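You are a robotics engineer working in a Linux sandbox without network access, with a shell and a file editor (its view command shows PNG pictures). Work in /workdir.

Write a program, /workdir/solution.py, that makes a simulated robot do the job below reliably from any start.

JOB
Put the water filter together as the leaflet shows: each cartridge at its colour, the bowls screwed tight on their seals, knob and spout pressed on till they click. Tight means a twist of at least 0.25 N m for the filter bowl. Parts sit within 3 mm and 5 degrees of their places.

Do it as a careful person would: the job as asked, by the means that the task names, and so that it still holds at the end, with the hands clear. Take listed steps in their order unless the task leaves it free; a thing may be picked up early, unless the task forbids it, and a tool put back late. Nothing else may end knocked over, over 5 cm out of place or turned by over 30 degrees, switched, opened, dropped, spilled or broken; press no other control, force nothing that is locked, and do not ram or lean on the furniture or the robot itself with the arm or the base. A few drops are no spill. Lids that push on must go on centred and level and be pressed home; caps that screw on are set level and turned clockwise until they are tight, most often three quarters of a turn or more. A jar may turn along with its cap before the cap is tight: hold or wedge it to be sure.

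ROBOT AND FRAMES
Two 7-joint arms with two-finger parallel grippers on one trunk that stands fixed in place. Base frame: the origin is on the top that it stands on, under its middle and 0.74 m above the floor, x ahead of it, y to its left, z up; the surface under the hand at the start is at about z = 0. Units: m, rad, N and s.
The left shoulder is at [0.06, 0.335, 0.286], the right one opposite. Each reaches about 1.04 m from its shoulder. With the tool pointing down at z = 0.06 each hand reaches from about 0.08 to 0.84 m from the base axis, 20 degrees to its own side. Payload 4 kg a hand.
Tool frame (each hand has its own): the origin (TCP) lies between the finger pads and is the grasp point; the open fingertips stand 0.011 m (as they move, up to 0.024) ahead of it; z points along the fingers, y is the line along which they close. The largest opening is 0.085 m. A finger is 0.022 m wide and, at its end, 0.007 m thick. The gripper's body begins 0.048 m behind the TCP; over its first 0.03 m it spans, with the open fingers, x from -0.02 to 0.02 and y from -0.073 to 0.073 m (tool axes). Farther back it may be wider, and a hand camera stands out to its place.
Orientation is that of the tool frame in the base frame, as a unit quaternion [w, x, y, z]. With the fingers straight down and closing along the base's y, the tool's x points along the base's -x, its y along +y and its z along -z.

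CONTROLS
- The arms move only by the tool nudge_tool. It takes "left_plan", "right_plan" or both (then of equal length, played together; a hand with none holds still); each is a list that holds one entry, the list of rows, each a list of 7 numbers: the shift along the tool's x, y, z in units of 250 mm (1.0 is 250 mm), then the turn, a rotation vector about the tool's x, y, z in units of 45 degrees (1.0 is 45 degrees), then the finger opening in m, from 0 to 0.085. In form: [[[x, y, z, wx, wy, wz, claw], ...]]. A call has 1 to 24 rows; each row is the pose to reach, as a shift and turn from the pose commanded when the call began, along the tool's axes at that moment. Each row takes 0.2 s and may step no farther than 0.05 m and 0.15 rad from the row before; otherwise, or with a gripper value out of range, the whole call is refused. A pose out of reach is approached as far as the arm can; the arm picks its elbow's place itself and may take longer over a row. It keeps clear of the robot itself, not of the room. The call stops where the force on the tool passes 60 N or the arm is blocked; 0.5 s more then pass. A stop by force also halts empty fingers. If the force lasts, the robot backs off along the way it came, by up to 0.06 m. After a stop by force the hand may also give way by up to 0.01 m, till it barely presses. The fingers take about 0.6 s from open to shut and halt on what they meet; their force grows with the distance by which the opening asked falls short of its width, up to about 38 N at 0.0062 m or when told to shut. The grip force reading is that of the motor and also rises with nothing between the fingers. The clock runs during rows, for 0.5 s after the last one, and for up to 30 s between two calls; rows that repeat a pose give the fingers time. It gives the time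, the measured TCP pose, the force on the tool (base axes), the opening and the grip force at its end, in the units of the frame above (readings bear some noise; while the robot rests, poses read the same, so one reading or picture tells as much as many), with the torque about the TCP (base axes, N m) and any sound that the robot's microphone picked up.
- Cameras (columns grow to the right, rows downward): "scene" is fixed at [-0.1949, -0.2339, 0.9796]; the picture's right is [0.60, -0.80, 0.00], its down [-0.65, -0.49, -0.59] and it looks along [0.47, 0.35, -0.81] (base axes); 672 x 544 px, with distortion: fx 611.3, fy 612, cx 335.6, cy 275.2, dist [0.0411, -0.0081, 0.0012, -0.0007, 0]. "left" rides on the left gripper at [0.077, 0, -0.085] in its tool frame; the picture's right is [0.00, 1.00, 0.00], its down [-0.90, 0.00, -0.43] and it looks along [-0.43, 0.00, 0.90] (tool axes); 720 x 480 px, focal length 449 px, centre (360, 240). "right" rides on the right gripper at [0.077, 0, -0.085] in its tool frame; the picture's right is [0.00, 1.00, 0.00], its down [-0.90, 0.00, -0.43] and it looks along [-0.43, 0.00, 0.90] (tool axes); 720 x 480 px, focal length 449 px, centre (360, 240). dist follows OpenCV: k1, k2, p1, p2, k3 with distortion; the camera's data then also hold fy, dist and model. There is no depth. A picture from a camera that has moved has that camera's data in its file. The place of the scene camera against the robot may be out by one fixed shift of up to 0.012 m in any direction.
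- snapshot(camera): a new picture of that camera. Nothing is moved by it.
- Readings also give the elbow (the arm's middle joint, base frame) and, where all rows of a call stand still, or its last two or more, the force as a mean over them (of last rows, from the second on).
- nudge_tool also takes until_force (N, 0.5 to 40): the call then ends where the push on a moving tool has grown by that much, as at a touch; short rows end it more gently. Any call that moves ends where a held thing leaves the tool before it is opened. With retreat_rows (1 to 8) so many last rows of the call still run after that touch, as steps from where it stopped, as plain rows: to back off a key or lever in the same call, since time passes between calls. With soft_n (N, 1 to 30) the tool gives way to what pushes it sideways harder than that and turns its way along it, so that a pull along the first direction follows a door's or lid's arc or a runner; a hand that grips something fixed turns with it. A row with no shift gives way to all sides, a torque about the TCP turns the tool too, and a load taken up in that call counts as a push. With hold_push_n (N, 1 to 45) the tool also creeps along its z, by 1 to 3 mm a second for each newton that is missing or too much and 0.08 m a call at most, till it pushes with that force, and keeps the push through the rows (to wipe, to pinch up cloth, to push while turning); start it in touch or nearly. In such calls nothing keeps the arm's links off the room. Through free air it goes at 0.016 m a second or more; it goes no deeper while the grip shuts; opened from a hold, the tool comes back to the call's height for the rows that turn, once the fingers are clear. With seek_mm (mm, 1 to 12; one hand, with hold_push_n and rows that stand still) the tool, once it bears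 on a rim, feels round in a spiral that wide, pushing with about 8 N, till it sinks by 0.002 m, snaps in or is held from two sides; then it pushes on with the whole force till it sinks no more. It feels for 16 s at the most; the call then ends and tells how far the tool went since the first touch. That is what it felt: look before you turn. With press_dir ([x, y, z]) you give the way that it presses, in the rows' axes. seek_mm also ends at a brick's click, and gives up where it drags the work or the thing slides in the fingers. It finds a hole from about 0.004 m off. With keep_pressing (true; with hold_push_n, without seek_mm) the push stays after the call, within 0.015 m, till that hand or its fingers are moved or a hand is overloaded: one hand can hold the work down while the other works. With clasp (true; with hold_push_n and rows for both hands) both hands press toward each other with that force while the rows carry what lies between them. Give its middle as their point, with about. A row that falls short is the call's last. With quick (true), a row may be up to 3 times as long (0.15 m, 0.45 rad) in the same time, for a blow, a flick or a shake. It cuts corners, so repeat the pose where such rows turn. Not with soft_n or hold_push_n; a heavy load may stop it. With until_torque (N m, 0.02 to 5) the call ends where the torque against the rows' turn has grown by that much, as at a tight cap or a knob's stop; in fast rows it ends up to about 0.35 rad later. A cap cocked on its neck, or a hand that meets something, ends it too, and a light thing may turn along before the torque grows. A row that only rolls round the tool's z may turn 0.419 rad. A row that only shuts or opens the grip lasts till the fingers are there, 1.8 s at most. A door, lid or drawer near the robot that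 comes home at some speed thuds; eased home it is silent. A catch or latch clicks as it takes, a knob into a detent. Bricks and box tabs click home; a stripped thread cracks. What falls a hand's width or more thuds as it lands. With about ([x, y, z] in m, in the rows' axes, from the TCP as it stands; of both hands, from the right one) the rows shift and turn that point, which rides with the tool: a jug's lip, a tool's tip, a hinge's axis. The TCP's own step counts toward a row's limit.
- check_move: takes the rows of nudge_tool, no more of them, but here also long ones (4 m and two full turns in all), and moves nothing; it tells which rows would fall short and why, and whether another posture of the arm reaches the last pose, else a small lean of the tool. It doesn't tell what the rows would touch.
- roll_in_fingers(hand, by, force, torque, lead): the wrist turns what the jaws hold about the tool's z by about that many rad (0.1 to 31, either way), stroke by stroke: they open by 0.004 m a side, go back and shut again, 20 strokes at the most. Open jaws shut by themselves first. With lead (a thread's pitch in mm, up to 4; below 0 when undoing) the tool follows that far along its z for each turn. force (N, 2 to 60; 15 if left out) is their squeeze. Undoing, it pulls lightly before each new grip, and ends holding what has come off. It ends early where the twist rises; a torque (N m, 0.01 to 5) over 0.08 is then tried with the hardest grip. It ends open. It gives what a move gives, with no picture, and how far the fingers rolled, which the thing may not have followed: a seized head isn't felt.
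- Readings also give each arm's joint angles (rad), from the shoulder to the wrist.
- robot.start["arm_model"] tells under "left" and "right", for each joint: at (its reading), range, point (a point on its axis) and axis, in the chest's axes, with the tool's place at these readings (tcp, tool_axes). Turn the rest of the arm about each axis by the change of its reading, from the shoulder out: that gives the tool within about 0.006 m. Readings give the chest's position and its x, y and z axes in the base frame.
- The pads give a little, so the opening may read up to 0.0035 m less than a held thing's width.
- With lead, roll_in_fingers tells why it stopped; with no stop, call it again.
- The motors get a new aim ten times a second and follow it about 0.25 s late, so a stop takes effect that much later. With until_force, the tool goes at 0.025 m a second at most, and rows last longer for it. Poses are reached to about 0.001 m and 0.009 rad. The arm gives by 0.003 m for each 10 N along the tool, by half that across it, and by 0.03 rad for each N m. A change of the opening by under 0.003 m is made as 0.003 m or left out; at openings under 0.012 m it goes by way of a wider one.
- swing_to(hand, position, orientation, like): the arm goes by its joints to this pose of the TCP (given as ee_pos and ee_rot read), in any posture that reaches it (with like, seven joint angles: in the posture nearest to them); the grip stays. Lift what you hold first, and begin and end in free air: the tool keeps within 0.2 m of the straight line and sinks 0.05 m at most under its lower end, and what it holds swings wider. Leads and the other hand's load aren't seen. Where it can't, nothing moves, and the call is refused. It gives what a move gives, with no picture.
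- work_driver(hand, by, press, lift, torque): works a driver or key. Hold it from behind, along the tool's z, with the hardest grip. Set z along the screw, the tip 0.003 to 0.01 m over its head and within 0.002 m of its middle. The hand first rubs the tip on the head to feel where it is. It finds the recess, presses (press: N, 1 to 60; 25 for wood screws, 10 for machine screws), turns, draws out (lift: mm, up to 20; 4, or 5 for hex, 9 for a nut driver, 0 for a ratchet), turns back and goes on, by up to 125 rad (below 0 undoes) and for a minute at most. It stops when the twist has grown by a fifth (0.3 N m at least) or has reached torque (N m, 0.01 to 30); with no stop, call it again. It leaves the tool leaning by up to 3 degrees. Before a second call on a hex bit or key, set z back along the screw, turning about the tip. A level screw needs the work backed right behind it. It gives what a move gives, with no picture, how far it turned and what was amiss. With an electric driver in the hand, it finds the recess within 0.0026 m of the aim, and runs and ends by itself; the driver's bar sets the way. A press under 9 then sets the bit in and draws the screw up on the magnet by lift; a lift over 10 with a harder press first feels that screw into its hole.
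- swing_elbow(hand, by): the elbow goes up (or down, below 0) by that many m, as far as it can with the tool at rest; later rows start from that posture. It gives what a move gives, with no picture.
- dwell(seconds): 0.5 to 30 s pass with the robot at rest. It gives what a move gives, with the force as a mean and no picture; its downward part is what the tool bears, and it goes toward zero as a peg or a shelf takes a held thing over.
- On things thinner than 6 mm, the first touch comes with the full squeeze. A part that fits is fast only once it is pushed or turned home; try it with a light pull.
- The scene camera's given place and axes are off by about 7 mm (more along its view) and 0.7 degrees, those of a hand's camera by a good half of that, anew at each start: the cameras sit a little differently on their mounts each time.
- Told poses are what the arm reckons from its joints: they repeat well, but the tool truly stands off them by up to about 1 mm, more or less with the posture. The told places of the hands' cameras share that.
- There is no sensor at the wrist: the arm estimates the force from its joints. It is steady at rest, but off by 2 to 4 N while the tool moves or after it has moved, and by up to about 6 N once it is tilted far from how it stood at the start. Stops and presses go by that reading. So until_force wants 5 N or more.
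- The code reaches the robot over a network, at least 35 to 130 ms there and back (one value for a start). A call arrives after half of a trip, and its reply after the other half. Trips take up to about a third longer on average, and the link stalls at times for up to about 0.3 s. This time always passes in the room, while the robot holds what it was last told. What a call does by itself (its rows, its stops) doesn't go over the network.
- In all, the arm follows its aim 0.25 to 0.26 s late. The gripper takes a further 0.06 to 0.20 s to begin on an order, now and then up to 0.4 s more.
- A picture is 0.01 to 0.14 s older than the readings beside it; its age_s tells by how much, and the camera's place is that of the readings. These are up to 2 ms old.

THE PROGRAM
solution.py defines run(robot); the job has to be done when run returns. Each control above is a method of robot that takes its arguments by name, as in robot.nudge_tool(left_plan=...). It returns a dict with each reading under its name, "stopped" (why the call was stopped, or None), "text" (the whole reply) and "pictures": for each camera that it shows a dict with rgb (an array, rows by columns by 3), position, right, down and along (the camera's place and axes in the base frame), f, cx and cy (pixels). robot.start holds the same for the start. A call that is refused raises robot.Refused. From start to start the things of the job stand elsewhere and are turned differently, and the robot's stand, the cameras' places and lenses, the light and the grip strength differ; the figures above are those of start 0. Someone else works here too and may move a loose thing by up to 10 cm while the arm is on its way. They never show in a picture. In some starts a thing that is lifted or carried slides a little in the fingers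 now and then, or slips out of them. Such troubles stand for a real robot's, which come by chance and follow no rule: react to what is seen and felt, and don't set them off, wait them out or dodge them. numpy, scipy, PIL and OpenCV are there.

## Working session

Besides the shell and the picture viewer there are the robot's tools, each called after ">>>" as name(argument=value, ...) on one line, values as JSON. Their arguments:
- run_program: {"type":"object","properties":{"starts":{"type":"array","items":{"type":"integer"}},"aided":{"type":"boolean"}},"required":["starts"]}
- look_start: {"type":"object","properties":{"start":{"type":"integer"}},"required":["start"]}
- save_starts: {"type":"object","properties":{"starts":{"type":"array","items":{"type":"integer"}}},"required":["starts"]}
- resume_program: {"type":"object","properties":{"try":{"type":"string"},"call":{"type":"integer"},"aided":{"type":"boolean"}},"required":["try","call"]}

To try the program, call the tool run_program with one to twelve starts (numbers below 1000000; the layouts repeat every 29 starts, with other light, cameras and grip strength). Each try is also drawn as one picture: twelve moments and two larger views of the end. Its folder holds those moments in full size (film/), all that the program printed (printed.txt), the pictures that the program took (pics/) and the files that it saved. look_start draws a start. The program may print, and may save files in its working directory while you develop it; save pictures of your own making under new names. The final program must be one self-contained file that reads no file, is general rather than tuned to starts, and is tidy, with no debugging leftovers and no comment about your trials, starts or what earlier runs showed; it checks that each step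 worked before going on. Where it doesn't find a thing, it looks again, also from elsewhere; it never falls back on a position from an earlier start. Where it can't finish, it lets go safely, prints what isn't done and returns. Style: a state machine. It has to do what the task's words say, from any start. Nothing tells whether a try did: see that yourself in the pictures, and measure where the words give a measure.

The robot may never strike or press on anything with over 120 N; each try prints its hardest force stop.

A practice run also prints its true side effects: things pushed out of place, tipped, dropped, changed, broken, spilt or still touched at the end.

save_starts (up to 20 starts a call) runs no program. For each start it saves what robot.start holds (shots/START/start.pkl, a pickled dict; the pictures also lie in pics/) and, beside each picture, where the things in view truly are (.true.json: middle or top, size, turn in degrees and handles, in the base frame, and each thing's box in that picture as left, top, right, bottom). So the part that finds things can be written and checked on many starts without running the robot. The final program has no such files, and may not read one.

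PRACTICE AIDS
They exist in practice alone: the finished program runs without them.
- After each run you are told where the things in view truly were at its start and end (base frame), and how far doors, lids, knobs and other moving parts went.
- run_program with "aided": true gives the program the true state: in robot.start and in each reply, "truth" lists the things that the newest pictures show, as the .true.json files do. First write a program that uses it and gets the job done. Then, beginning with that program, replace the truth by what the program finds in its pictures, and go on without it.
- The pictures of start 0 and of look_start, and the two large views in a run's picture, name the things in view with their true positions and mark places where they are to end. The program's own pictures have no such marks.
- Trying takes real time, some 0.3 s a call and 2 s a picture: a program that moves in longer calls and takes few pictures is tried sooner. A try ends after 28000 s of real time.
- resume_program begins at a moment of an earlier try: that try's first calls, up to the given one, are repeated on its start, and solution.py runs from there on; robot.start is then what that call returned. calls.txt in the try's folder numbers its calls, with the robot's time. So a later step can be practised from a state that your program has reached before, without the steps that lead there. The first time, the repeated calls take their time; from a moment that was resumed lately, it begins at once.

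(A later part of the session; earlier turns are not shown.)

View /workdir/view/m0.png

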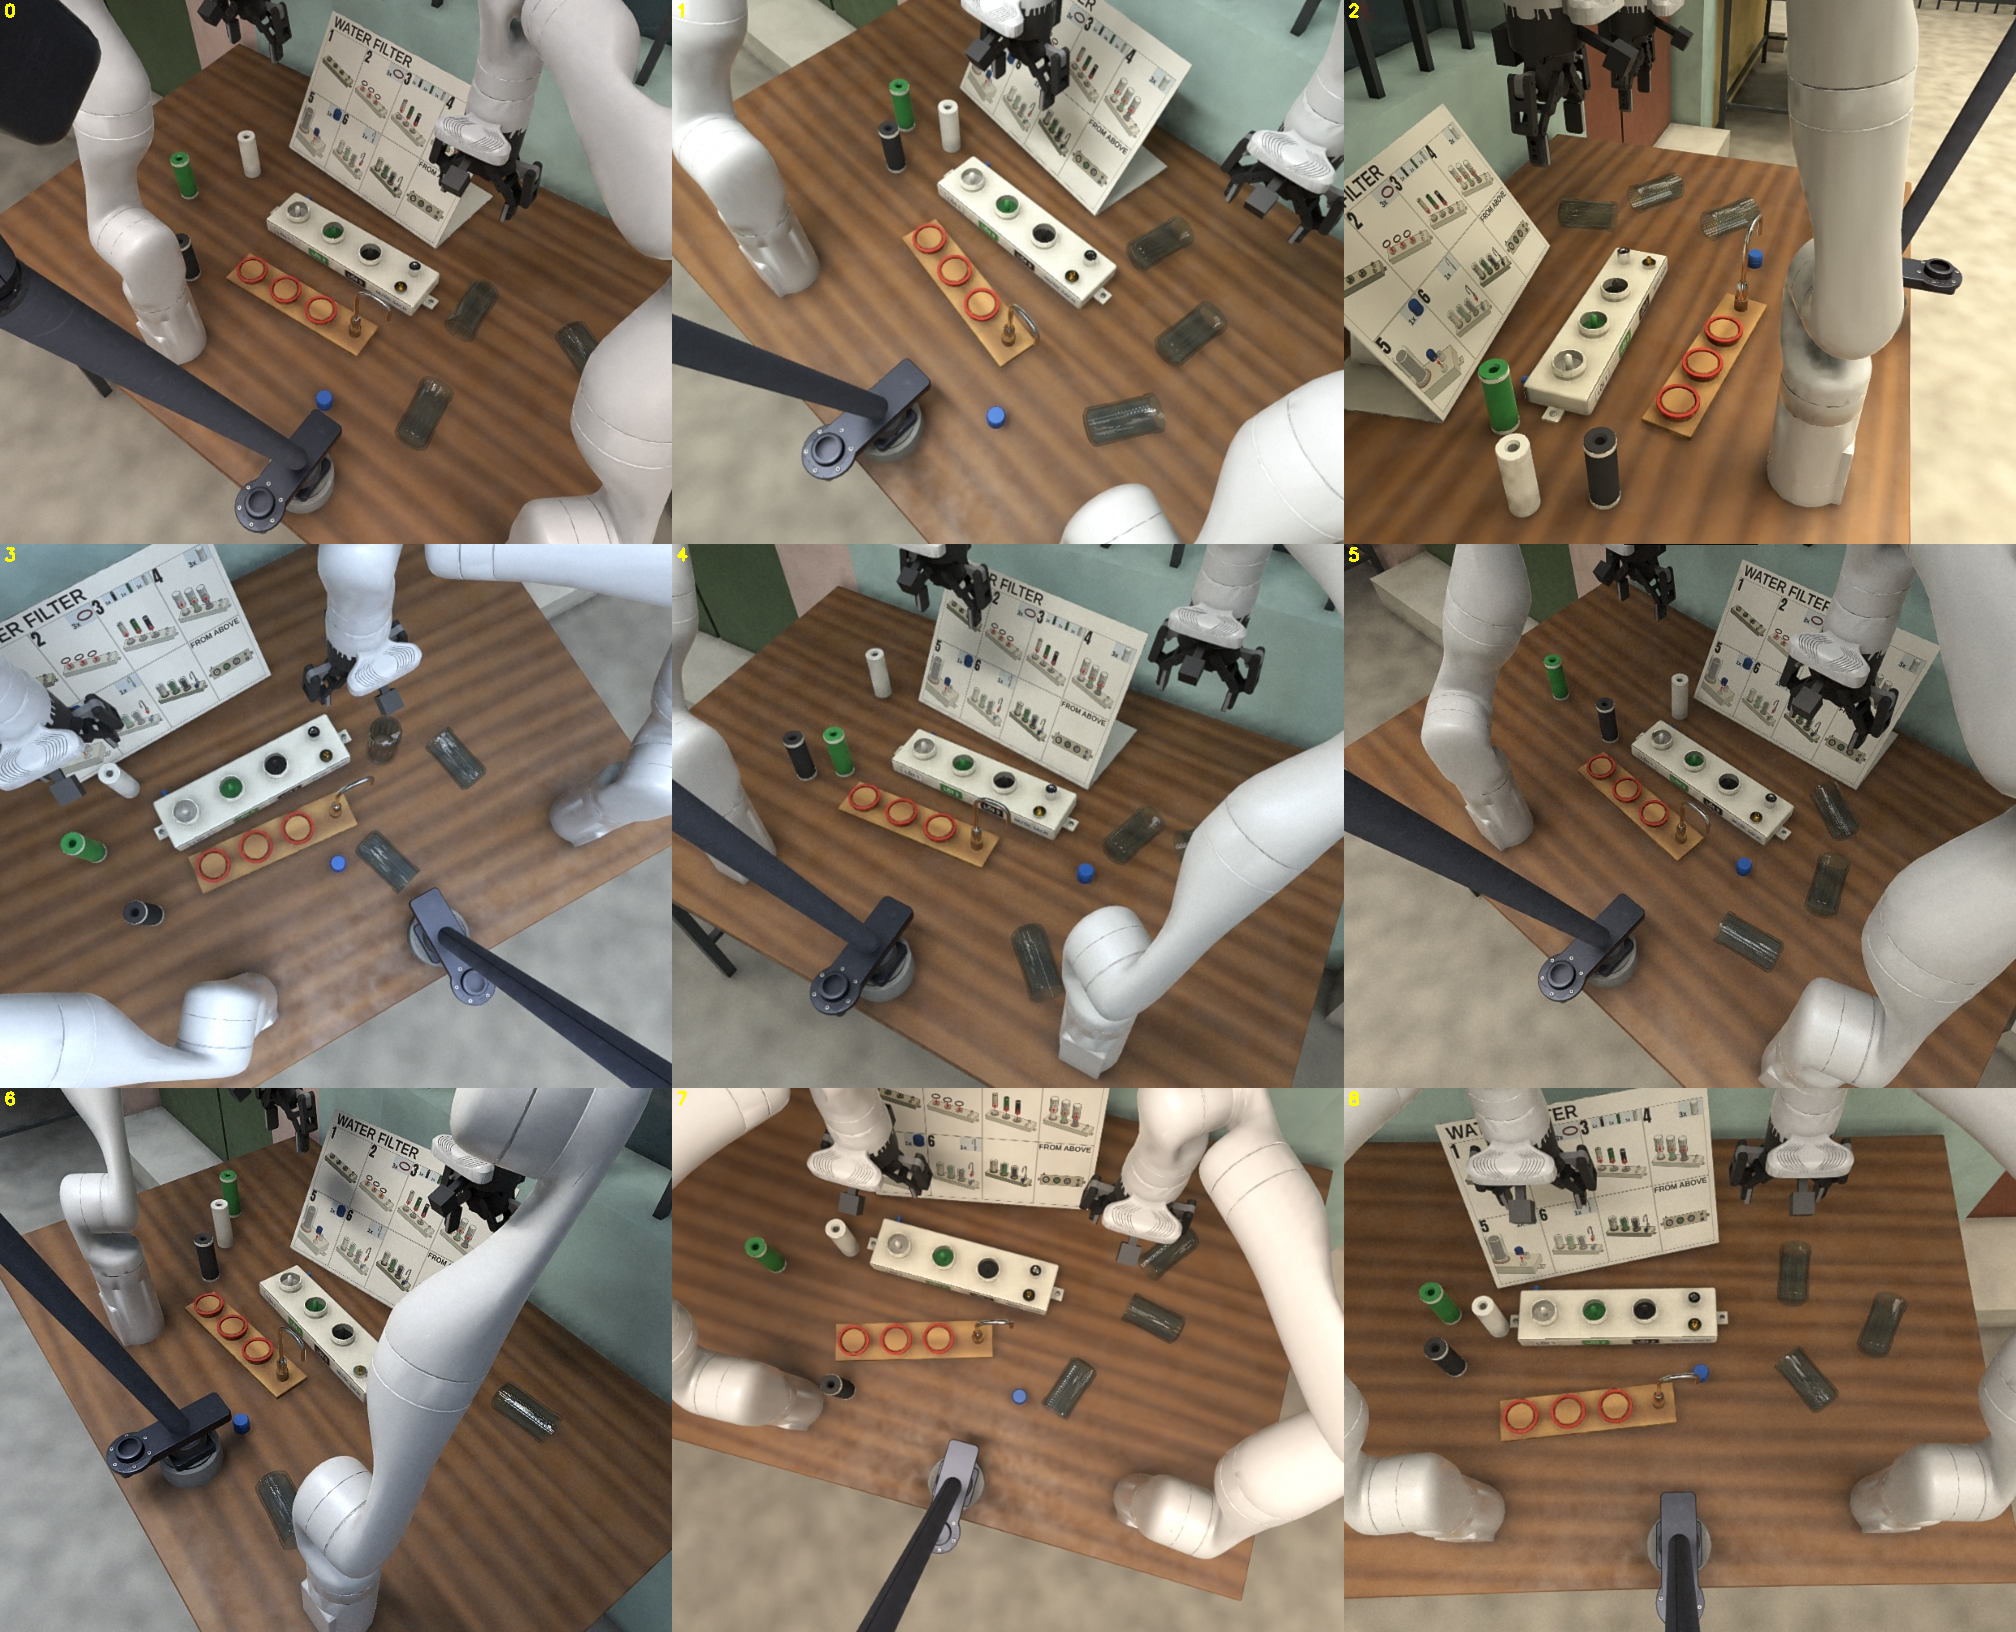

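View /workdir/view/m1.png

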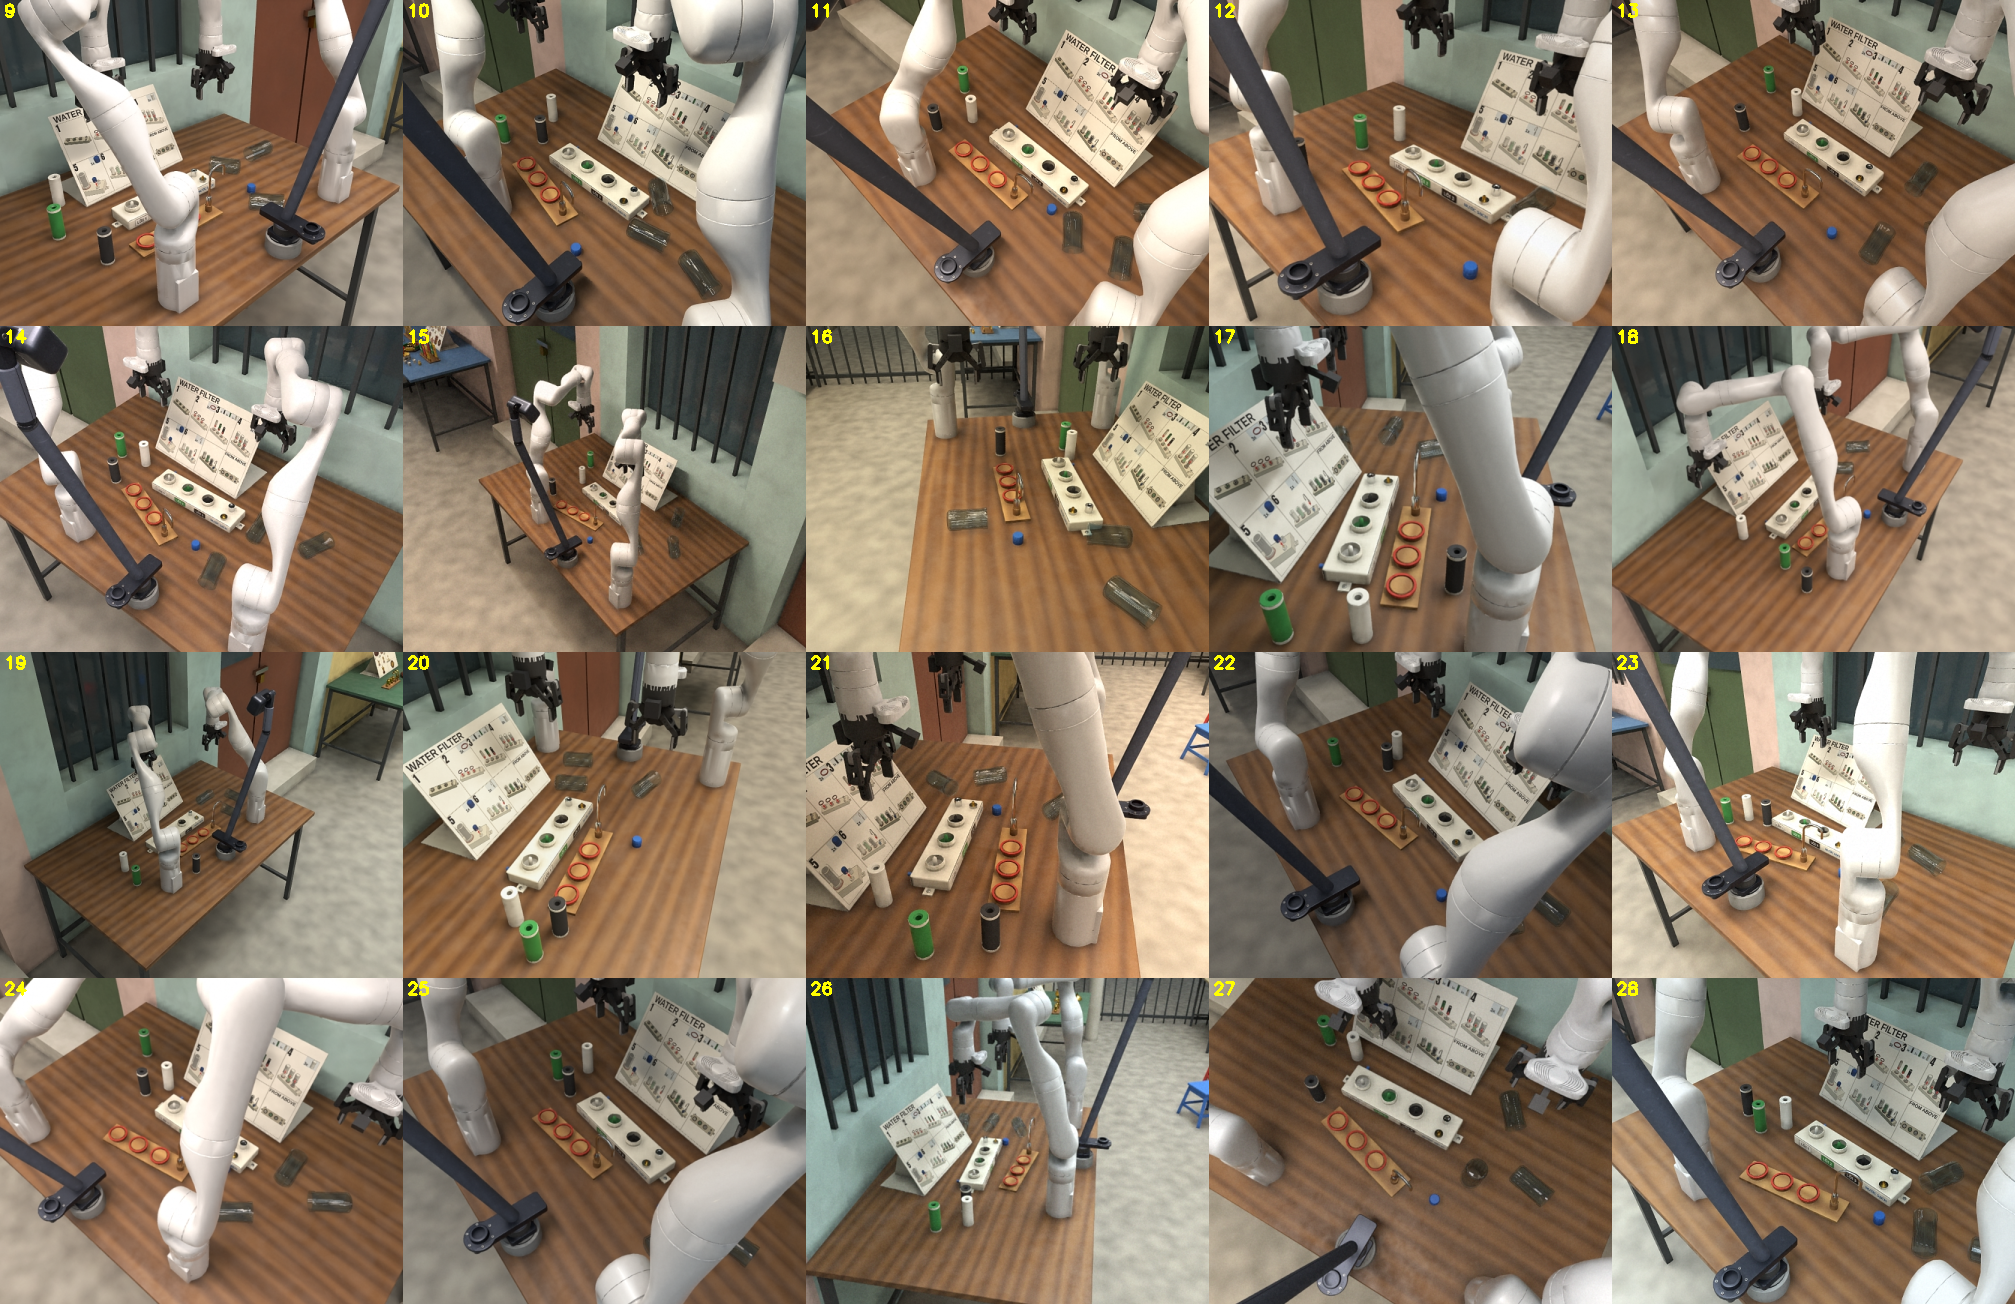

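View /workdir/view/c.png

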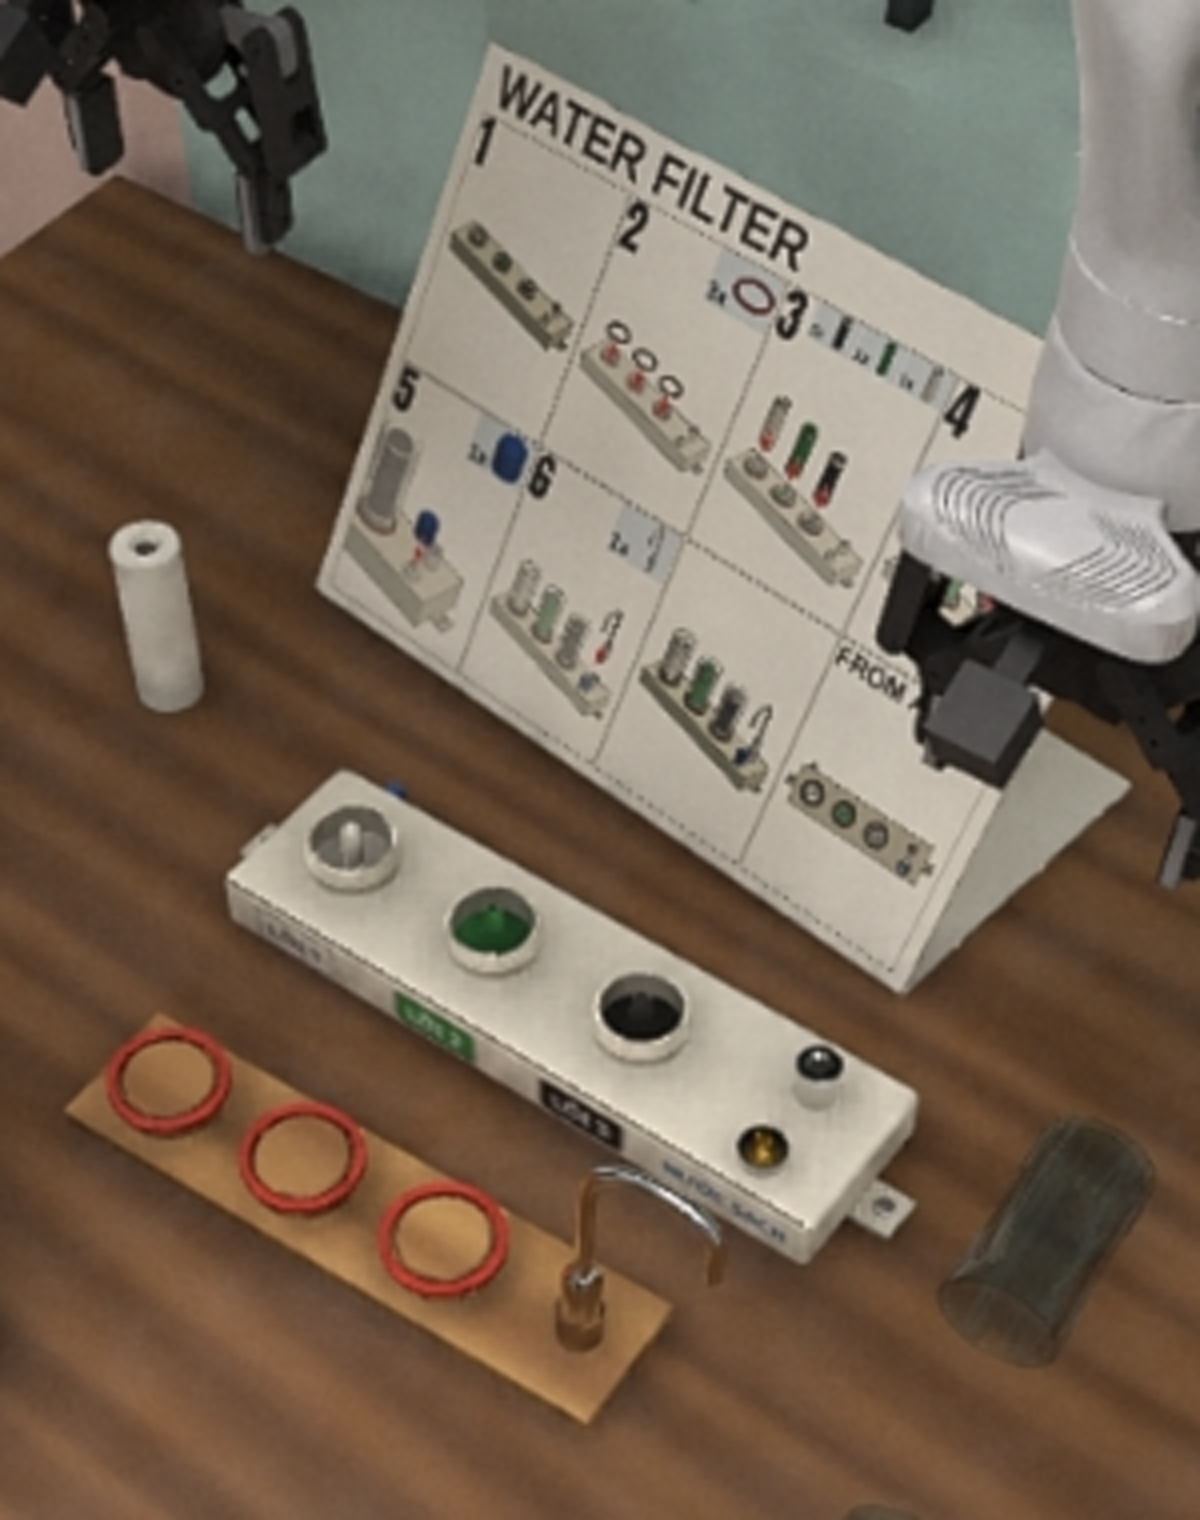

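```bash
cd /workdir; python3 -c "
import json,pickle,numpy as np
for i in range(29):
    T={}
    for c in ['scene','left','right']:
        for t in json.load(open(f'shots/{i}/pics/000_{c}.true.json'))['things']:
            T[(t['name'],tuple(t['centre']))]=t
    d=pickle.load(open(f'shots/{i}/start.pkl','rb'))
    print('==',i,'L',d['left_ee_pos'],'R',d['right_ee_pos'],'cam',d['pictures']['scene']['position'], 'f',d['pictures']['left']['f'],d['pictures']['right']['f'],d['pictures']['left']['rgb'].shape, 'dist' in d['pictures']['left'])
    s=''
    for (n,c),t in sorted(T.items()):
        if n=='rubber seal': continue
        s+=' %s(%.0f,%.0f,%.0f|%d,%d)'%(n.split()[0][:3] if n!='filter bowl' else 'B',c[0]*1e3,c[1]*1e3,c[2]*1e3,t['yaw'],t['tilt'])
    print(s)
"
python3 -c "
import json,collections
S=collections.defaultdict(set)
for i in range(29):
    for t in json.load(open(f'/workdir/shots/{i}/pics/000_scene.true.json'))['things']:
        S[t['name']].add((tuple(t['size']),tuple(t['foot_top_z']),tuple(k for k in t if k not in('name','centre','size','yaw','tilt','foot_top_z','box'))))
for k,v in S.items(): print(k,v)
"
```

```text
== 0 L [0.4484, 0.4383, 0.3436] R [0.3752, -0.0296, 0.3364] cam [-0.1949 -0.2339  0.9796] f 448.7 448.7 (480, 720, 3) False
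 bla(177,420,52|-42,0) B(193,-97,28|-83,90) B(413,-61,28|94,90) B(447,-258,28|146,90) gre(326,573,52|80,0) lea(627,270,133|-97,0) par(249,208,16|-87,0) spo(257,55,86|3,2) tap(120,50,13|103,0) whi(452,507,52|-85,0)
== 1 L [0.4338, 0.1522, 0.2826] R [0.4973, -0.2169, 0.2647] cam [-0.0655 -0.2912  0.8817] f 448.7 448.7 (480, 720, 3) False
 bla(338,380,52|-111,0) B(242,-243,28|-123,90) B(424,-234,28|-99,90) B(529,-96,28|-104,90) gre(421,448,52|-64,0) lea(637,226,133|-98,0) par(242,90,16|-100,0) spo(216,-61,86|-10,2) tap(119,-104,13|-70,0) whi(448,344,52|166,0)
== 2 L [0.3958, 0.2334, 0.3548] R [0.4392, -0.1364, 0.269] cam [0.0773 0.8298 0.6643] f 448.7 448.7 (480, 720, 3) False
 bla(283,430,52|-21,0) B(271,-188,28|-39,90) B(438,-242,28|-37,90) B(538,-117,28|99,90) gre(449,367,52|-94,0) lea(648,191,133|-83,0) par(219,170,16|-99,0) spo(196,20,86|-9,2) tap(205,-90,13|-5,0) whi(369,466,52|-106,0)
== 3 L [0.4314, 0.3307, 0.3393] R [0.3743, -0.0365, 0.2791] cam [0.0771 0.1628 1.0448] f 448.7 448.7 (480, 720, 3) False
 bla(269,413,52|-76,0) B(153,13,28|107,90) B(253,-190,28|-80,90) B(339,-86,54|-117,0) gre(418,454,52|-77,0) lea(654,239,133|-87,0) par(284,169,16|-94,0) spo(272,17,86|-4,2) tap(191,88,13|166,0) whi(496,353,52|177,0)
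== 4 L [0.4429, 0.124, 0.3378] R [0.4711, -0.2716, 0.3218] cam [-0.2583 -0.3784  0.9586] f 448.7 448.7 (480, 720, 3) False
 bla(260,366,52|123,0) B(120,-209,28|136,90) B(407,-248,28|-108,90) B(461,-369,28|42,90) gre(303,307,52|174,0) lea(603,69,133|-97,0) par(262,109,16|-87,0) spo(270,-43,86|3,2) tap(307,-206,13|106,0) whi(520,372,52|16,0)
== 5 L [0.4786, 0.3448, 0.2632] R [0.3614, -0.1053, 0.3523] cam [-0.1428 -0.2768  0.8961] f 448.7 448.7 (480, 720, 3) False
 bla(352,343,52|-20,0) B(167,-169,28|8,90) B(340,-212,28|-72,90) B(485,-140,28|-33,90) gre(370,518,52|-95,0) lea(665,73,133|-88,0) par(261,175,16|-95,0) spo(248,23,86|-5,2) tap(282,-74,13|-175,0) whi(505,273,52|111,0)
== 6 L [0.3783, 0.262, 0.3329] R [0.4438, -0.121, 0.3257] cam [-0.1204 -0.556   0.8858] f 448.7 448.7 (480, 720, 3) False
 bla(241,379,52|33,0) B(70,-171,28|171,90) B(437,-146,28|107,90) B(498,-262,28|-174,90) gre(392,544,52|-153,0) lea(568,175,133|-78,0) par(200,176,16|-85,0) spo(215,24,86|5,2) tap(99,10,13|119,0) whi(322,459,52|26,0)
== 7 L [0.4116, 0.2047, 0.2944] R [0.4337, -0.1528, 0.3188] cam [ 0.0868 -0.0707  1.1248] f 448.7 448.7 (480, 720, 3) False
 bla(107,252,52|-118,0) B(221,-154,28|71,90) B(390,-273,28|-12,90) B(525,-271,28|55,90) gre(306,456,52|-162,0) lea(629,124,133|-79,0) par(232,154,16|-73,0) spo(277,9,86|17,2) tap(181,-68,13|-82,0) whi(377,329,52|-126,0)
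== 8 L [0.427, 0.169, 0.3436] R [0.4365, -0.1453, 0.3367] cam [-0.0351 -0.0062  1.0563] f 448.7 448.7 (480, 720, 3) False
 bla(310,386,52|16,0) B(266,-226,28|-54,90) B(364,-365,28|-116,90) B(467,-219,28|-97,90) gre(409,404,52|55,0) lea(598,139,133|-78,0) par(224,152,16|-85,0) spo(238,0,86|5,2) tap(287,-44,13|-3,0) whi(383,316,52|-134,0)
== 9 L [0.4907, 0.2348, 0.3194] R [0.4399, -0.133, 0.2987] cam [-0.5392  0.7958  0.8034] f 448.7 448.7 (480, 720, 3) False
 bla(279,388,52|0,0) B(150,-103,28|130,90) B(394,-346,28|-2,90) B(399,-170,28|-57,90) gre(461,436,52|-164,0) lea(647,103,133|-86,0) par(256,164,16|-90,0) spo(256,12,86|0,2) tap(251,-147,13|-50,0) whi(612,362,52|-112,0)
== 10 L [0.3989, 0.5306, 0.3593] R [0.3697, 0.0688, 0.37] cam [-0.2074 -0.3393  0.807 ] f 448.7 448.7 (480, 720, 3) False
 bla(354,477,52|-3,0) B(283,-210,28|158,90) B(284,-51,28|-167,90) B(417,9,28|138,90) gre(262,571,52|123,0) lea(592,135,133|-90,0) spo(177,146,86|-12,2) tap(126,60,13|-144,0) whi(465,551,52|-169,0)
== 11 L [0.4954, 0.3586, 0.2823] R [0.452, -0.0858, 0.3308] cam [-0.1765 -0.2901  0.9659] f 448.7 448.7 (480, 720, 3) False
 bla(211,443,52|120,0) B(242,-136,28|130,90) B(281,-275,28|117,90) B(458,-264,28|42,90) gre(397,516,52|84,0) lea(572,75,133|-95,0) par(209,186,16|-90,0) spo(209,34,86|0,2) tap(258,-45,13|-63,0) whi(325,389,52|162,0)
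== 12 L [0.479, 0.2571, 0.3053] R [0.4357, -0.1466, 0.2668] cam [-0.2682 -0.4603  0.6278] f 448.7 448.7 (480, 720, 3) False
 bla(155,408,52|152,0) B(298,-161,28|-67,90) B(342,-285,28|51,90) B(440,-117,28|-92,90) gre(357,407,52|12,0) lea(653,-15,133|-91,0) par(241,190,16|-101,0) spo(211,40,86|-11,2) tap(202,-133,13|-31,0) whi(476,371,52|97,0)
== 13 L [0.4662, 0.2798, 0.3057] R [0.4256, -0.1735, 0.3693] cam [-0.1595 -0.3532  0.9047] f 448.7 448.7 (480, 720, 3) False
 bla(291,415,52|48,0) B(238,-195,28|-83,90) B(407,-308,28|59,90) B(503,-170,28|93,90) gre(493,493,52|-13,0) lea(627,164,133|-92,0) par(225,182,16|-89,0) spo(228,29,86|1,2) tap(188,-81,13|13,0) whi(472,330,52|44,0)
== 14 L [0.4418, 0.3165, 0.3255] R [0.5361, -0.0872, 0.2719] cam [-0.4308 -0.561   1.1559] f 448.7 448.7 (480, 720, 3) False
 bla(299,410,52|10,0) B(183,-127,28|106,90) B(408,-152,28|-84,90) B(455,-331,28|-115,90) gre(417,494,52|-51,0) lea(602,199,133|-95,0) par(250,204,16|-111,0) spo(195,62,86|-21,2) tap(234,-20,13|180,0) whi(435,384,52|87,0)
== 15 L [0.4352, 0.4512, 0.3571] R [0.3757, -0.0079, 0.3371] cam [-0.7147 -1.2262  1.5877] f 448.7 448.7 (480, 720, 3) False
 bla(212,464,52|14,0) B(311,-138,28|150,90) B(438,-266,28|-39,90) B(605,-127,28|-57,90) gre(533,547,52|-144,0) lea(641,221,133|-85,0) par(215,229,16|-75,0) spo(255,82,86|15,2) tap(157,34,13|-166,0) whi(406,452,52|46,0)
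== 16 L [0.4403, 0.1324, 0.3227] R [0.4745, -0.2643, 0.3441] cam [ 1.4455 -0.2635  0.6452] f 448.7 448.7 (480, 720, 3) False
 bla(263,-131,52|59,0) B(668,-269,28|-2,90) B(781,87,28|165,90) B(982,56,28|-58,90) gre(253,111,52|-177,0) lea(523,310,133|3,0) par(516,-133,16|1,0) spo(668,-130,86|91,2) tap(744,-143,13|157,0) whi(325,113,52|-33,0)
== 17 L [0.4494, 0.098, 0.2702] R [0.4775, -0.2587, 0.2859] cam [0.1342 0.7348 0.632 ] f 448.7 448.7 (480, 720, 3) False
 bla(130,208,52|-69,0) B(217,-292,28|117,90) B(366,-388,28|-6,90) B(510,-301,28|22,90) gre(423,355,52|46,0) lea(538,22,133|-98,0) par(233,121,16|-89,0) spo(236,-31,86|1,2) tap(180,-83,13|156,0) whi(284,334,52|51,0)
== 18 L [0.5344, 0.4228, 0.2766] R [0.3756, -0.021, 0.3225] cam [-0.344   1.154   1.2829] f 448.7 448.7 (480, 720, 3) False
 bla(111,461,52|173,0) B(310,-119,28|-58,90) B(321,-288,28|128,90) B(439,-175,28|7,90) gre(228,422,52|-130,0) lea(612,123,133|-91,0) par(201,200,16|-97,0) spo(184,49,86|-7,2) tap(94,50,13|7,0) whi(440,396,52|45,0)
== 19 L [0.5433, 0.0155, 0.2815] R [0.4501, -0.4247, 0.2639] cam [-0.9474  1.2812  1.5106] f 448.7 448.7 (480, 720, 3) False
 bla(30,187,52|142,0) B(171,-262,28|-88,90) B(244,-391,28|-87,90) B(366,-266,28|179,90) gre(184,424,52|-61,0) lea(528,40,133|-84,0) spo(171,-138,86|-2,2) whi(293,401,52|110,0)
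== 20 L [0.4193, 0.1895, 0.3034] R [0.4436, -0.1218, 0.3347] cam [1.2234 0.3731 0.7381] f 448.7 448.7 (480, 720, 3) False
 bla(808,104,52|-119,0) B(147,-154,28|15,90) B(214,129,28|74,90) B(296,-111,28|14,90) gre(881,79,52|-16,0) lea(484,-302,133|179,0) par(613,74,16|-177,0) spo(460,66,86|-87,2) tap(476,180,13|-60,0) whi(821,-6,52|60,0)
== 21 L [0.4699, 0.2728, 0.2772] R [0.4388, -0.1395, 0.3041] cam [0.1158 0.8671 0.6548] f 448.7 448.7 (480, 720, 3) False
 bla(223,401,52|-150,0) B(119,-98,28|147,90) B(360,-239,28|-61,90) B(508,-167,28|55,90) gre(348,440,52|0,0) lea(629,155,133|-93,0) par(226,164,16|-86,0) spo(237,12,86|4,2) tap(303,-63,13|-167,0) whi(484,329,52|94,0)
== 22 L [0.4717, 0.2695, 0.2796] R [0.4277, -0.1709, 0.3534] cam [-0.08   -0.4763  0.8845] f 448.7 448.7 (480, 720, 3) False
 bla(395,378,52|117,0) B(299,-283,28|-107,90) B(411,-147,28|95,90) B(439,-306,28|8,90) gre(259,504,52|-31,0) lea(621,114,133|-92,0) par(248,207,16|-80,0) spo(273,57,86|10,2) tap(244,-132,13|-159,0) whi(459,414,52|-46,0)
== 23 L [0.4407, 0.1299, 0.3174] R [0.4671, -0.39, 0.3485] cam [-0.3471 -0.5482  0.6433] f 448.7 448.7 (480, 720, 3) False
 bla(295,242,52|-132,0) B(208,-308,28|-85,90) B(450,-328,28|161,90) B(515,-187,28|124,90) gre(206,374,52|-95,0) lea(583,112,133|-97,0) par(176,92,16|-74,0) spo(219,-54,86|16,2) tap(245,-158,13|142,0) whi(275,333,52|-109,0)
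== 24 L [0.5359, -0.0923, 0.264] R [0.4509, -0.4986, 0.3044] cam [-0.1474 -0.549   0.9545] f 448.7 448.7 (480, 720, 3) False
 bla(404,174,52|-156,0) B(226,-336,28|-142,90) B(419,-523,28|38,90) B(443,-384,29|94,91) gre(550,310,52|-130,0) lea(623,-99,133|-93,0) par(228,-8,16|-82,0) spo(251,-159,86|8,2) whi(476,131,52|118,0)
== 25 L [0.4185, 0.19, 0.3381] R [0.4267, -0.1719, 0.2947] cam [-0.0809 -0.449   0.8605] f 448.7 448.7 (480, 720, 3) False
 bla(376,353,52|91,0) B(269,-225,28|-96,90) B(385,-321,28|-172,90) B(435,-163,28|-103,90) gre(388,443,52|-75,0) lea(639,115,133|-89,0) par(261,179,16|-86,0) spo(272,27,86|4,2) tap(319,-155,13|55,0) whi(493,415,52|-68,0)
== 26 L [0.4299, 0.1616, 0.3331] R [0.3569, -0.1197, 0.3641] cam [-3.0000e-04  1.5763e+00  9.9480e-01] f 448.7 448.7 (480, 720, 3) False
 bla(375,402,52|151,0) B(296,-215,28|24,90) B(432,-233,28|-5,90) B(563,-206,28|9,90) gre(451,510,52|89,0) lea(613,123,133|-99,0) par(237,107,16|-99,0) spo(214,-44,86|-9,2) tap(336,-89,13|140,0) whi(354,461,52|-2,0)
== 27 L [0.4165, 0.1951, 0.3072] R [0.418, -0.1918, 0.3683] cam [ 0.0248 -0.142   1.008 ] f 448.7 448.7 (480, 720, 3) False
 bla(307,327,52|-36,0) B(311,-169,54|-116,0) B(366,-314,28|167,90) B(537,-181,28|126,90) gre(482,405,52|15,0) lea(633,153,133|-91,0) par(233,125,16|-106,0) spo(191,-22,86|-16,2) tap(208,-111,13|39,0) whi(479,305,52|-46,0)
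== 28 L [0.4298, 0.1623, 0.2774] R [0.433, -0.1544, 0.2982] cam [-0.262  -0.3905  0.8318] f 448.7 448.7 (480, 720, 3) False
 bla(342,478,52|-32,0) B(324,-188,28|-59,90) B(384,-330,28|-157,90) B(507,-124,28|71,90) gre(316,389,52|-99,0) lea(651,166,133|-94,0) par(214,142,16|-76,0) spo(252,-5,86|14,2) tap(296,-79,13|-3,0) whi(384,346,52|29,0)
rubber seal {((0.059, 0.058, 0.005), (0.02, 0.025), ())}
white cartridge {((0.036, 0.034, 0.104), (0.0, 0.104), ())}
green cartridge {((0.036, 0.034, 0.104), (0.0, 0.104), ())}
black cartridge {((0.036, 0.034, 0.104), (0.0, 0.104), ())}
filter bowl {((0.058, 0.057, 0.107), (-0.01, 0.067), ()), ((0.058, 0.057, 0.107), (0.0, 0.057), ()), ((0.058, 0.057, 0.107), (0.0, 0.107), ())}
spout {((0.017, 0.074, 0.151), (0.009, 0.163), ())}
tap knob {((0.028, 0.028, 0.025), (0.0, 0.025), ())}
leaflet {((0.42, 0.193, 0.265), (0.0, 0.265), ())}
parts board {((0.3, 0.072, 0.032), (0.0, 0.032), ())}
```

```bash
cd /workdir; cat > dev/base.py <<'E'
import numpy as np, pickle, time
from scipy.spatial.transform import Rotation as Rot
def Rq(q): return Rot.from_quat([q[1],q[2],q[3],q[0]]).as_matrix()
def qR(R):
    x,y,z,w=Rot.from_matrix(R).as_quat(); return [float(w),float(x),float(y),float(z)]
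def rv(R): return Rot.from_matrix(R).as_rotvec()
def Rv(v): return Rot.from_rotvec(v).as_matrix()
def Rz(a): return Rv([0,0,a])
DOWN=np.diag([-1.,1.,-1.])
CAM_P=np.array([0.077,0,-0.085]); 
CAM_R=np.array([[0,1,0],[-0.9026,0,-0.4305],[-0.4305,0,0.9026]]).T
def unit(v): v=np.asarray(v,float); return v/np.linalg.norm(v)
class Rig:
    def __init__(s,robot):
        s.r=robot; s.last=robot.start; s.claw={'left':0.085,'right':0.085}; s.log=[]
    def pose(s,h): return np.array(s.last[h+'_ee_pos']),Rq(s.last[h+'_ee_rot'])
    def take(s,r):
        if 'left_ee_pos' in r: s.last=r
        return r
    def rows(s,h,p,R,step=0.045,turn=0.14):
        p0,R0=s.pose(h); d=R0.T@(np.asarray(p)-p0); w=rv(R0.T@R)
        n=int(max(1,np.ceil(np.linalg.norm(d)/step),np.ceil(np.linalg.norm(w)/turn)))
        return d,w,n
    def move(s,h,p,R=None,claw=None,step=0.045,turn=0.14,**kw):
        if claw is not None: s.claw[h]=claw
        if R is None: R=s.pose(h)[1]
        for _ in range(6):
            d,w,n=s.rows(h,p,R,step,turn); m=min(n,24)
            rows=[[*(d*(k+1)/n/0.25),*(w*(k+1)/n/(np.pi/4)),s.claw[h]] for k in range(m)]
            r=s.take(s.r.nudge_tool(**{h+'_plan':[[[float(x) for x in q] for q in rows]]},**kw))
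            if r['stopped'] or m==n: break
        return r
    def look(s,h,eye,at,up_hint):
        a=unit(np.asarray(at)-eye); dn=-np.asarray(up_hint,float); dn=unit(dn-a*(dn@a)); rt=np.cross(dn,a)
        R=np.array([rt,dn,a]).T@CAM_R.T
        return s.move(h,np.asarray(eye)-R@CAM_P,R)
    def snap(s,c,name):
        r=s.r.snapshot(camera=c); p=r['pictures'][c]
        pickle.dump(dict(pic=p,truth=r.get('truth'),last={k:v for k,v in s.last.items() if k not in('pictures',)}),open(name+'.pkl','wb'))
        return r
E
cat dev/base.py > solution.py; cat >> solution.py <<'E'
def run(robot):
    g=Rig(robot)
    print(robot.start.get('truth'))
    print([a for a in dir(robot) if not a.startswith('_')])
    t=time.time()
    r=g.move('left',[0.40,0.40,0.36]); print(r['text'], r.keys(), list(r.get('pictures',{})), time.time()-t)
    r=g.move('right',[0.35,-0.25,0.36])
    for k,(eye,at) in enumerate([([0.36,0.36,0.32],[0.60,0.35,0.14]),([0.36,0.18,0.32],[0.58,0.17,0.14])]):
        r=g.look('left',np.array(eye),at,[-0.0,0,-1]); print(r['stopped'],g.pose('left'))
        t=time.time()
        r=g.snap('left','leaf%d'%k); print(r['text'],r.keys(),time.time()-t)
    g.look('left',np.array([0.33,0.25,0.35]),[0.4,0.25,0.05],[-1,0,0])
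    for k,(eye,at) in enumerate([([0.33,0.29,0.24],[0.41,0.29,0.05]),([0.33,0.11,0.24],[0.41,0.11,0.05]),([0.32,0.08,0.2],[0.41,0.08,0.05])]):
        r=g.look('left',np.array(eye),at,[-1,0,0]); print(r['stopped'],g.pose('left'))
        r=g.snap('left','head%d'%k)
    p,R=g.pose('left'); g.move('left',p+[0,0,0.2]); g.move('left',[0.4,0.4,0.35],DOWN)
    for k,(eye,at) in enumerate([([0.34,-0.06,0.22],[0.413,-0.06,0.03]),([0.40,-0.258,0.22],[0.447,-0.258,0.03]),([0.13,-0.09,0.24],[0.193,-0.09,0.03])]):
        r=g.look('right',np.array(eye),at,[-1,0,0]); print(r['stopped'],g.pose('right'))
        r=g.snap('right','bowl%d'%k)
    print(robot.check_move(right_plan=[[[0,0,-0.2,0,0,0,0.085],[0,0,-0.2,0,0,4,0.085],[3,0,-0.2,0,0,4,0.085]]]))
E
```

```text
(no output)
```

>>> run_program(starts=[0], aided=true)

```text
start 0: the program ran to its end; ended at 31 s after 22 calls; force stops 0; side effects: none; picture: runs/003_start0/film.png
truly, at the start (base frame, m): rubber seal middle [0.244, 0.319, 0.023], turned -87.0 degrees; white cartridge middle [0.452, 0.507, 0.052], turned -85.0 degrees; rubber seal middle [0.248, 0.24, 0.023], turned -87.0 degrees; green cartridge middle [0.326, 0.573, 0.052], turned 80.0 degrees; rubber seal middle [0.252, 0.16, 0.023], turned -87.0 degrees; black cartridge middle [0.177, 0.42, 0.052], turned -42.0 degrees; filter bowl middle [0.193, -0.097, 0.028], turned -83.0 degrees; filter bowl middle [0.413, -0.061, 0.028], turned 94.0 degrees; filter bowl middle [0.447, -0.258, 0.028], turned 146.0 degrees; spout middle [0.257, 0.055, 0.086], turned 3.0 degrees; tap knob middle [0.12, 0.05, 0.013], turned 103.0 degrees; leaflet middle [0.627, 0.27, 0.133], turned -97.0 degrees; parts board middle [0.249, 0.208, 0.016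], turned -87.0 degrees
truly, at the end (base frame, m): rubber seal middle [0.244, 0.319, 0.023], turned -87.0 degrees; white cartridge middle [0.452, 0.507, 0.052], turned -85.0 degrees; rubber seal middle [0.248, 0.24, 0.023], turned -87.0 degrees; green cartridge middle [0.326, 0.573, 0.052], turned 80.0 degrees; rubber seal middle [0.252, 0.16, 0.023], turned -87.0 degrees; black cartridge middle [0.177, 0.42, 0.052], turned -42.0 degrees; filter bowl middle [0.193, -0.097, 0.028], turned -83.0 degrees; filter bowl middle [0.413, -0.061, 0.028], turned 94.0 degrees; filter bowl middle [0.447, -0.258, 0.028], turned 146.0 degrees; spout middle [0.257, 0.055, 0.086], turned 3.0 degrees; tap knob middle [0.12, 0.05, 0.013], turned 103.0 degrees; parts board middle [0.249, 0.208, 0.016], turned -87.0 degrees; leaflet middle [0.627, 0.27, 0.133], turned -97.0 degrees
.00535561,  0.99996402,  0.00657906],
       [ 0.2029073 ,  0.00535561, -0.97918331]]))
None (array([ 0.1933, -0.0913,  0.1429]), array([[-0.98813929,  0.00184011, -0.15354921],
       [ 0.00214813,  0.999996  , -0.00184011],
       [ 0.15354521, -0.00214813, -0.98813929]]))
{'stopped': None, 'text': "right hand would fall short: row 3 (row 3: the arm would meet the robot's body; short by 0.517 m and 0.0 rad; another posture of the arm reaches the last pose)", 'right hand would fall short': "row 3 (row 3: the arm would meet the robot's body; short by 0.517 m and 0.0 rad; another posture of the arm reaches the last pose)", 'truth': [{'name': 'rubber seal', 'centre': [0.244, 0.319, 0.023], 'size': [0.059, 0.058, 0.005], 'yaw': -87.0, 'tilt': 0, 'foot_top_z': [0.02, 0.025]}, {'name': 'white cartridge', 'centre': [0.452, 0.507, 0.052], 'size': [0.036, 0.034, 0.104], 'yaw': -85.0, 'tilt': 0, 'foot_top_z': [0.0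, 0.104]}, {'name': 'rubber seal', 'centre': [0.248, 0.24, 0.023], 'size': [0.059, 0.058, 0.005], 'yaw': -87.0, 'tilt': 0, 'foot_top_z': [0.02, 0.025]}, {'name': 'green cartridge', 'centre': [0.326, 0.573, 0.052], 'size': [0.036, 0.034, 0.104], 'yaw': 80.0, 'tilt': 0, 'foot_top_z': [0.0, 0.104]}, {'name': 'rubber seal', 'centre': [0.252, 0.16, 0.023], 'size': [0.059, 0.058, 0.005], 'yaw': -87.0, 'tilt': 0, 'foot_top_z': [0.02, 0.025]}, {'name': 'black cartridge', 'centre': [0.177, 0.42, 0.052], 'size': [0.036, 0.034, 0.104], 'yaw': -42.0, 'tilt': 0, 'foot_top_z': [0.0, 0.104]}, {'name': 'filter bowl', 'centre': [0.193, -0.097, 0.028], 'size': [0.058, 0.057, 0.107], 'yaw': -83.0, 'tilt': 90, 'foot_top_z': [0.0, 0.057]}, {'name': 'filter bowl', 'centre': [0.413, -0.061, 0.028], 'size': [0.058, 0.057, 0.107], 'yaw': 94.0, 'tilt': 90, 'foot_top_z': [0.0, 0.057]}, {'name': 'filter bowl', 'centre': [0.447, -0.258, 0.028], 'size': [0.058, 0.057, 0.107], 'yaw': 146.0, 'tilt': 90, 'foot_top_z': [0.0, 0.057]}, {'name': 'spout', 'centre': [0.257, 0.055, 0.086], 'size': [0.017, 0.074, 0.151], 'yaw': 3.0, 'tilt': 2, 'foot_top_z': [0.009, 0.163]}, {'name': 'tap knob', 'centre': [0.12, 0.05, 0.013], 'size': [0.028, 0.028, 0.025], 'yaw': 103.0, 'tilt': 0, 'foot_top_z': [0.0, 0.025]}, {'name': 'parts board', 'centre': [0.249, 0.208, 0.016], 'size': [0.3, 0.072, 0.032], 'yaw': -87.0, 'tilt': 0, 'foot_top_z': [0.0, 0.032]}, {'name': 'leaflet', 'centre': [0.627, 0.27, 0.133], 'size': [0.42, 0.193, 0.265], 'yaw': -97.0, 'tilt': 0, 'foot_top_z': [0.0, 0.265]}], 'pictures': {}}
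```

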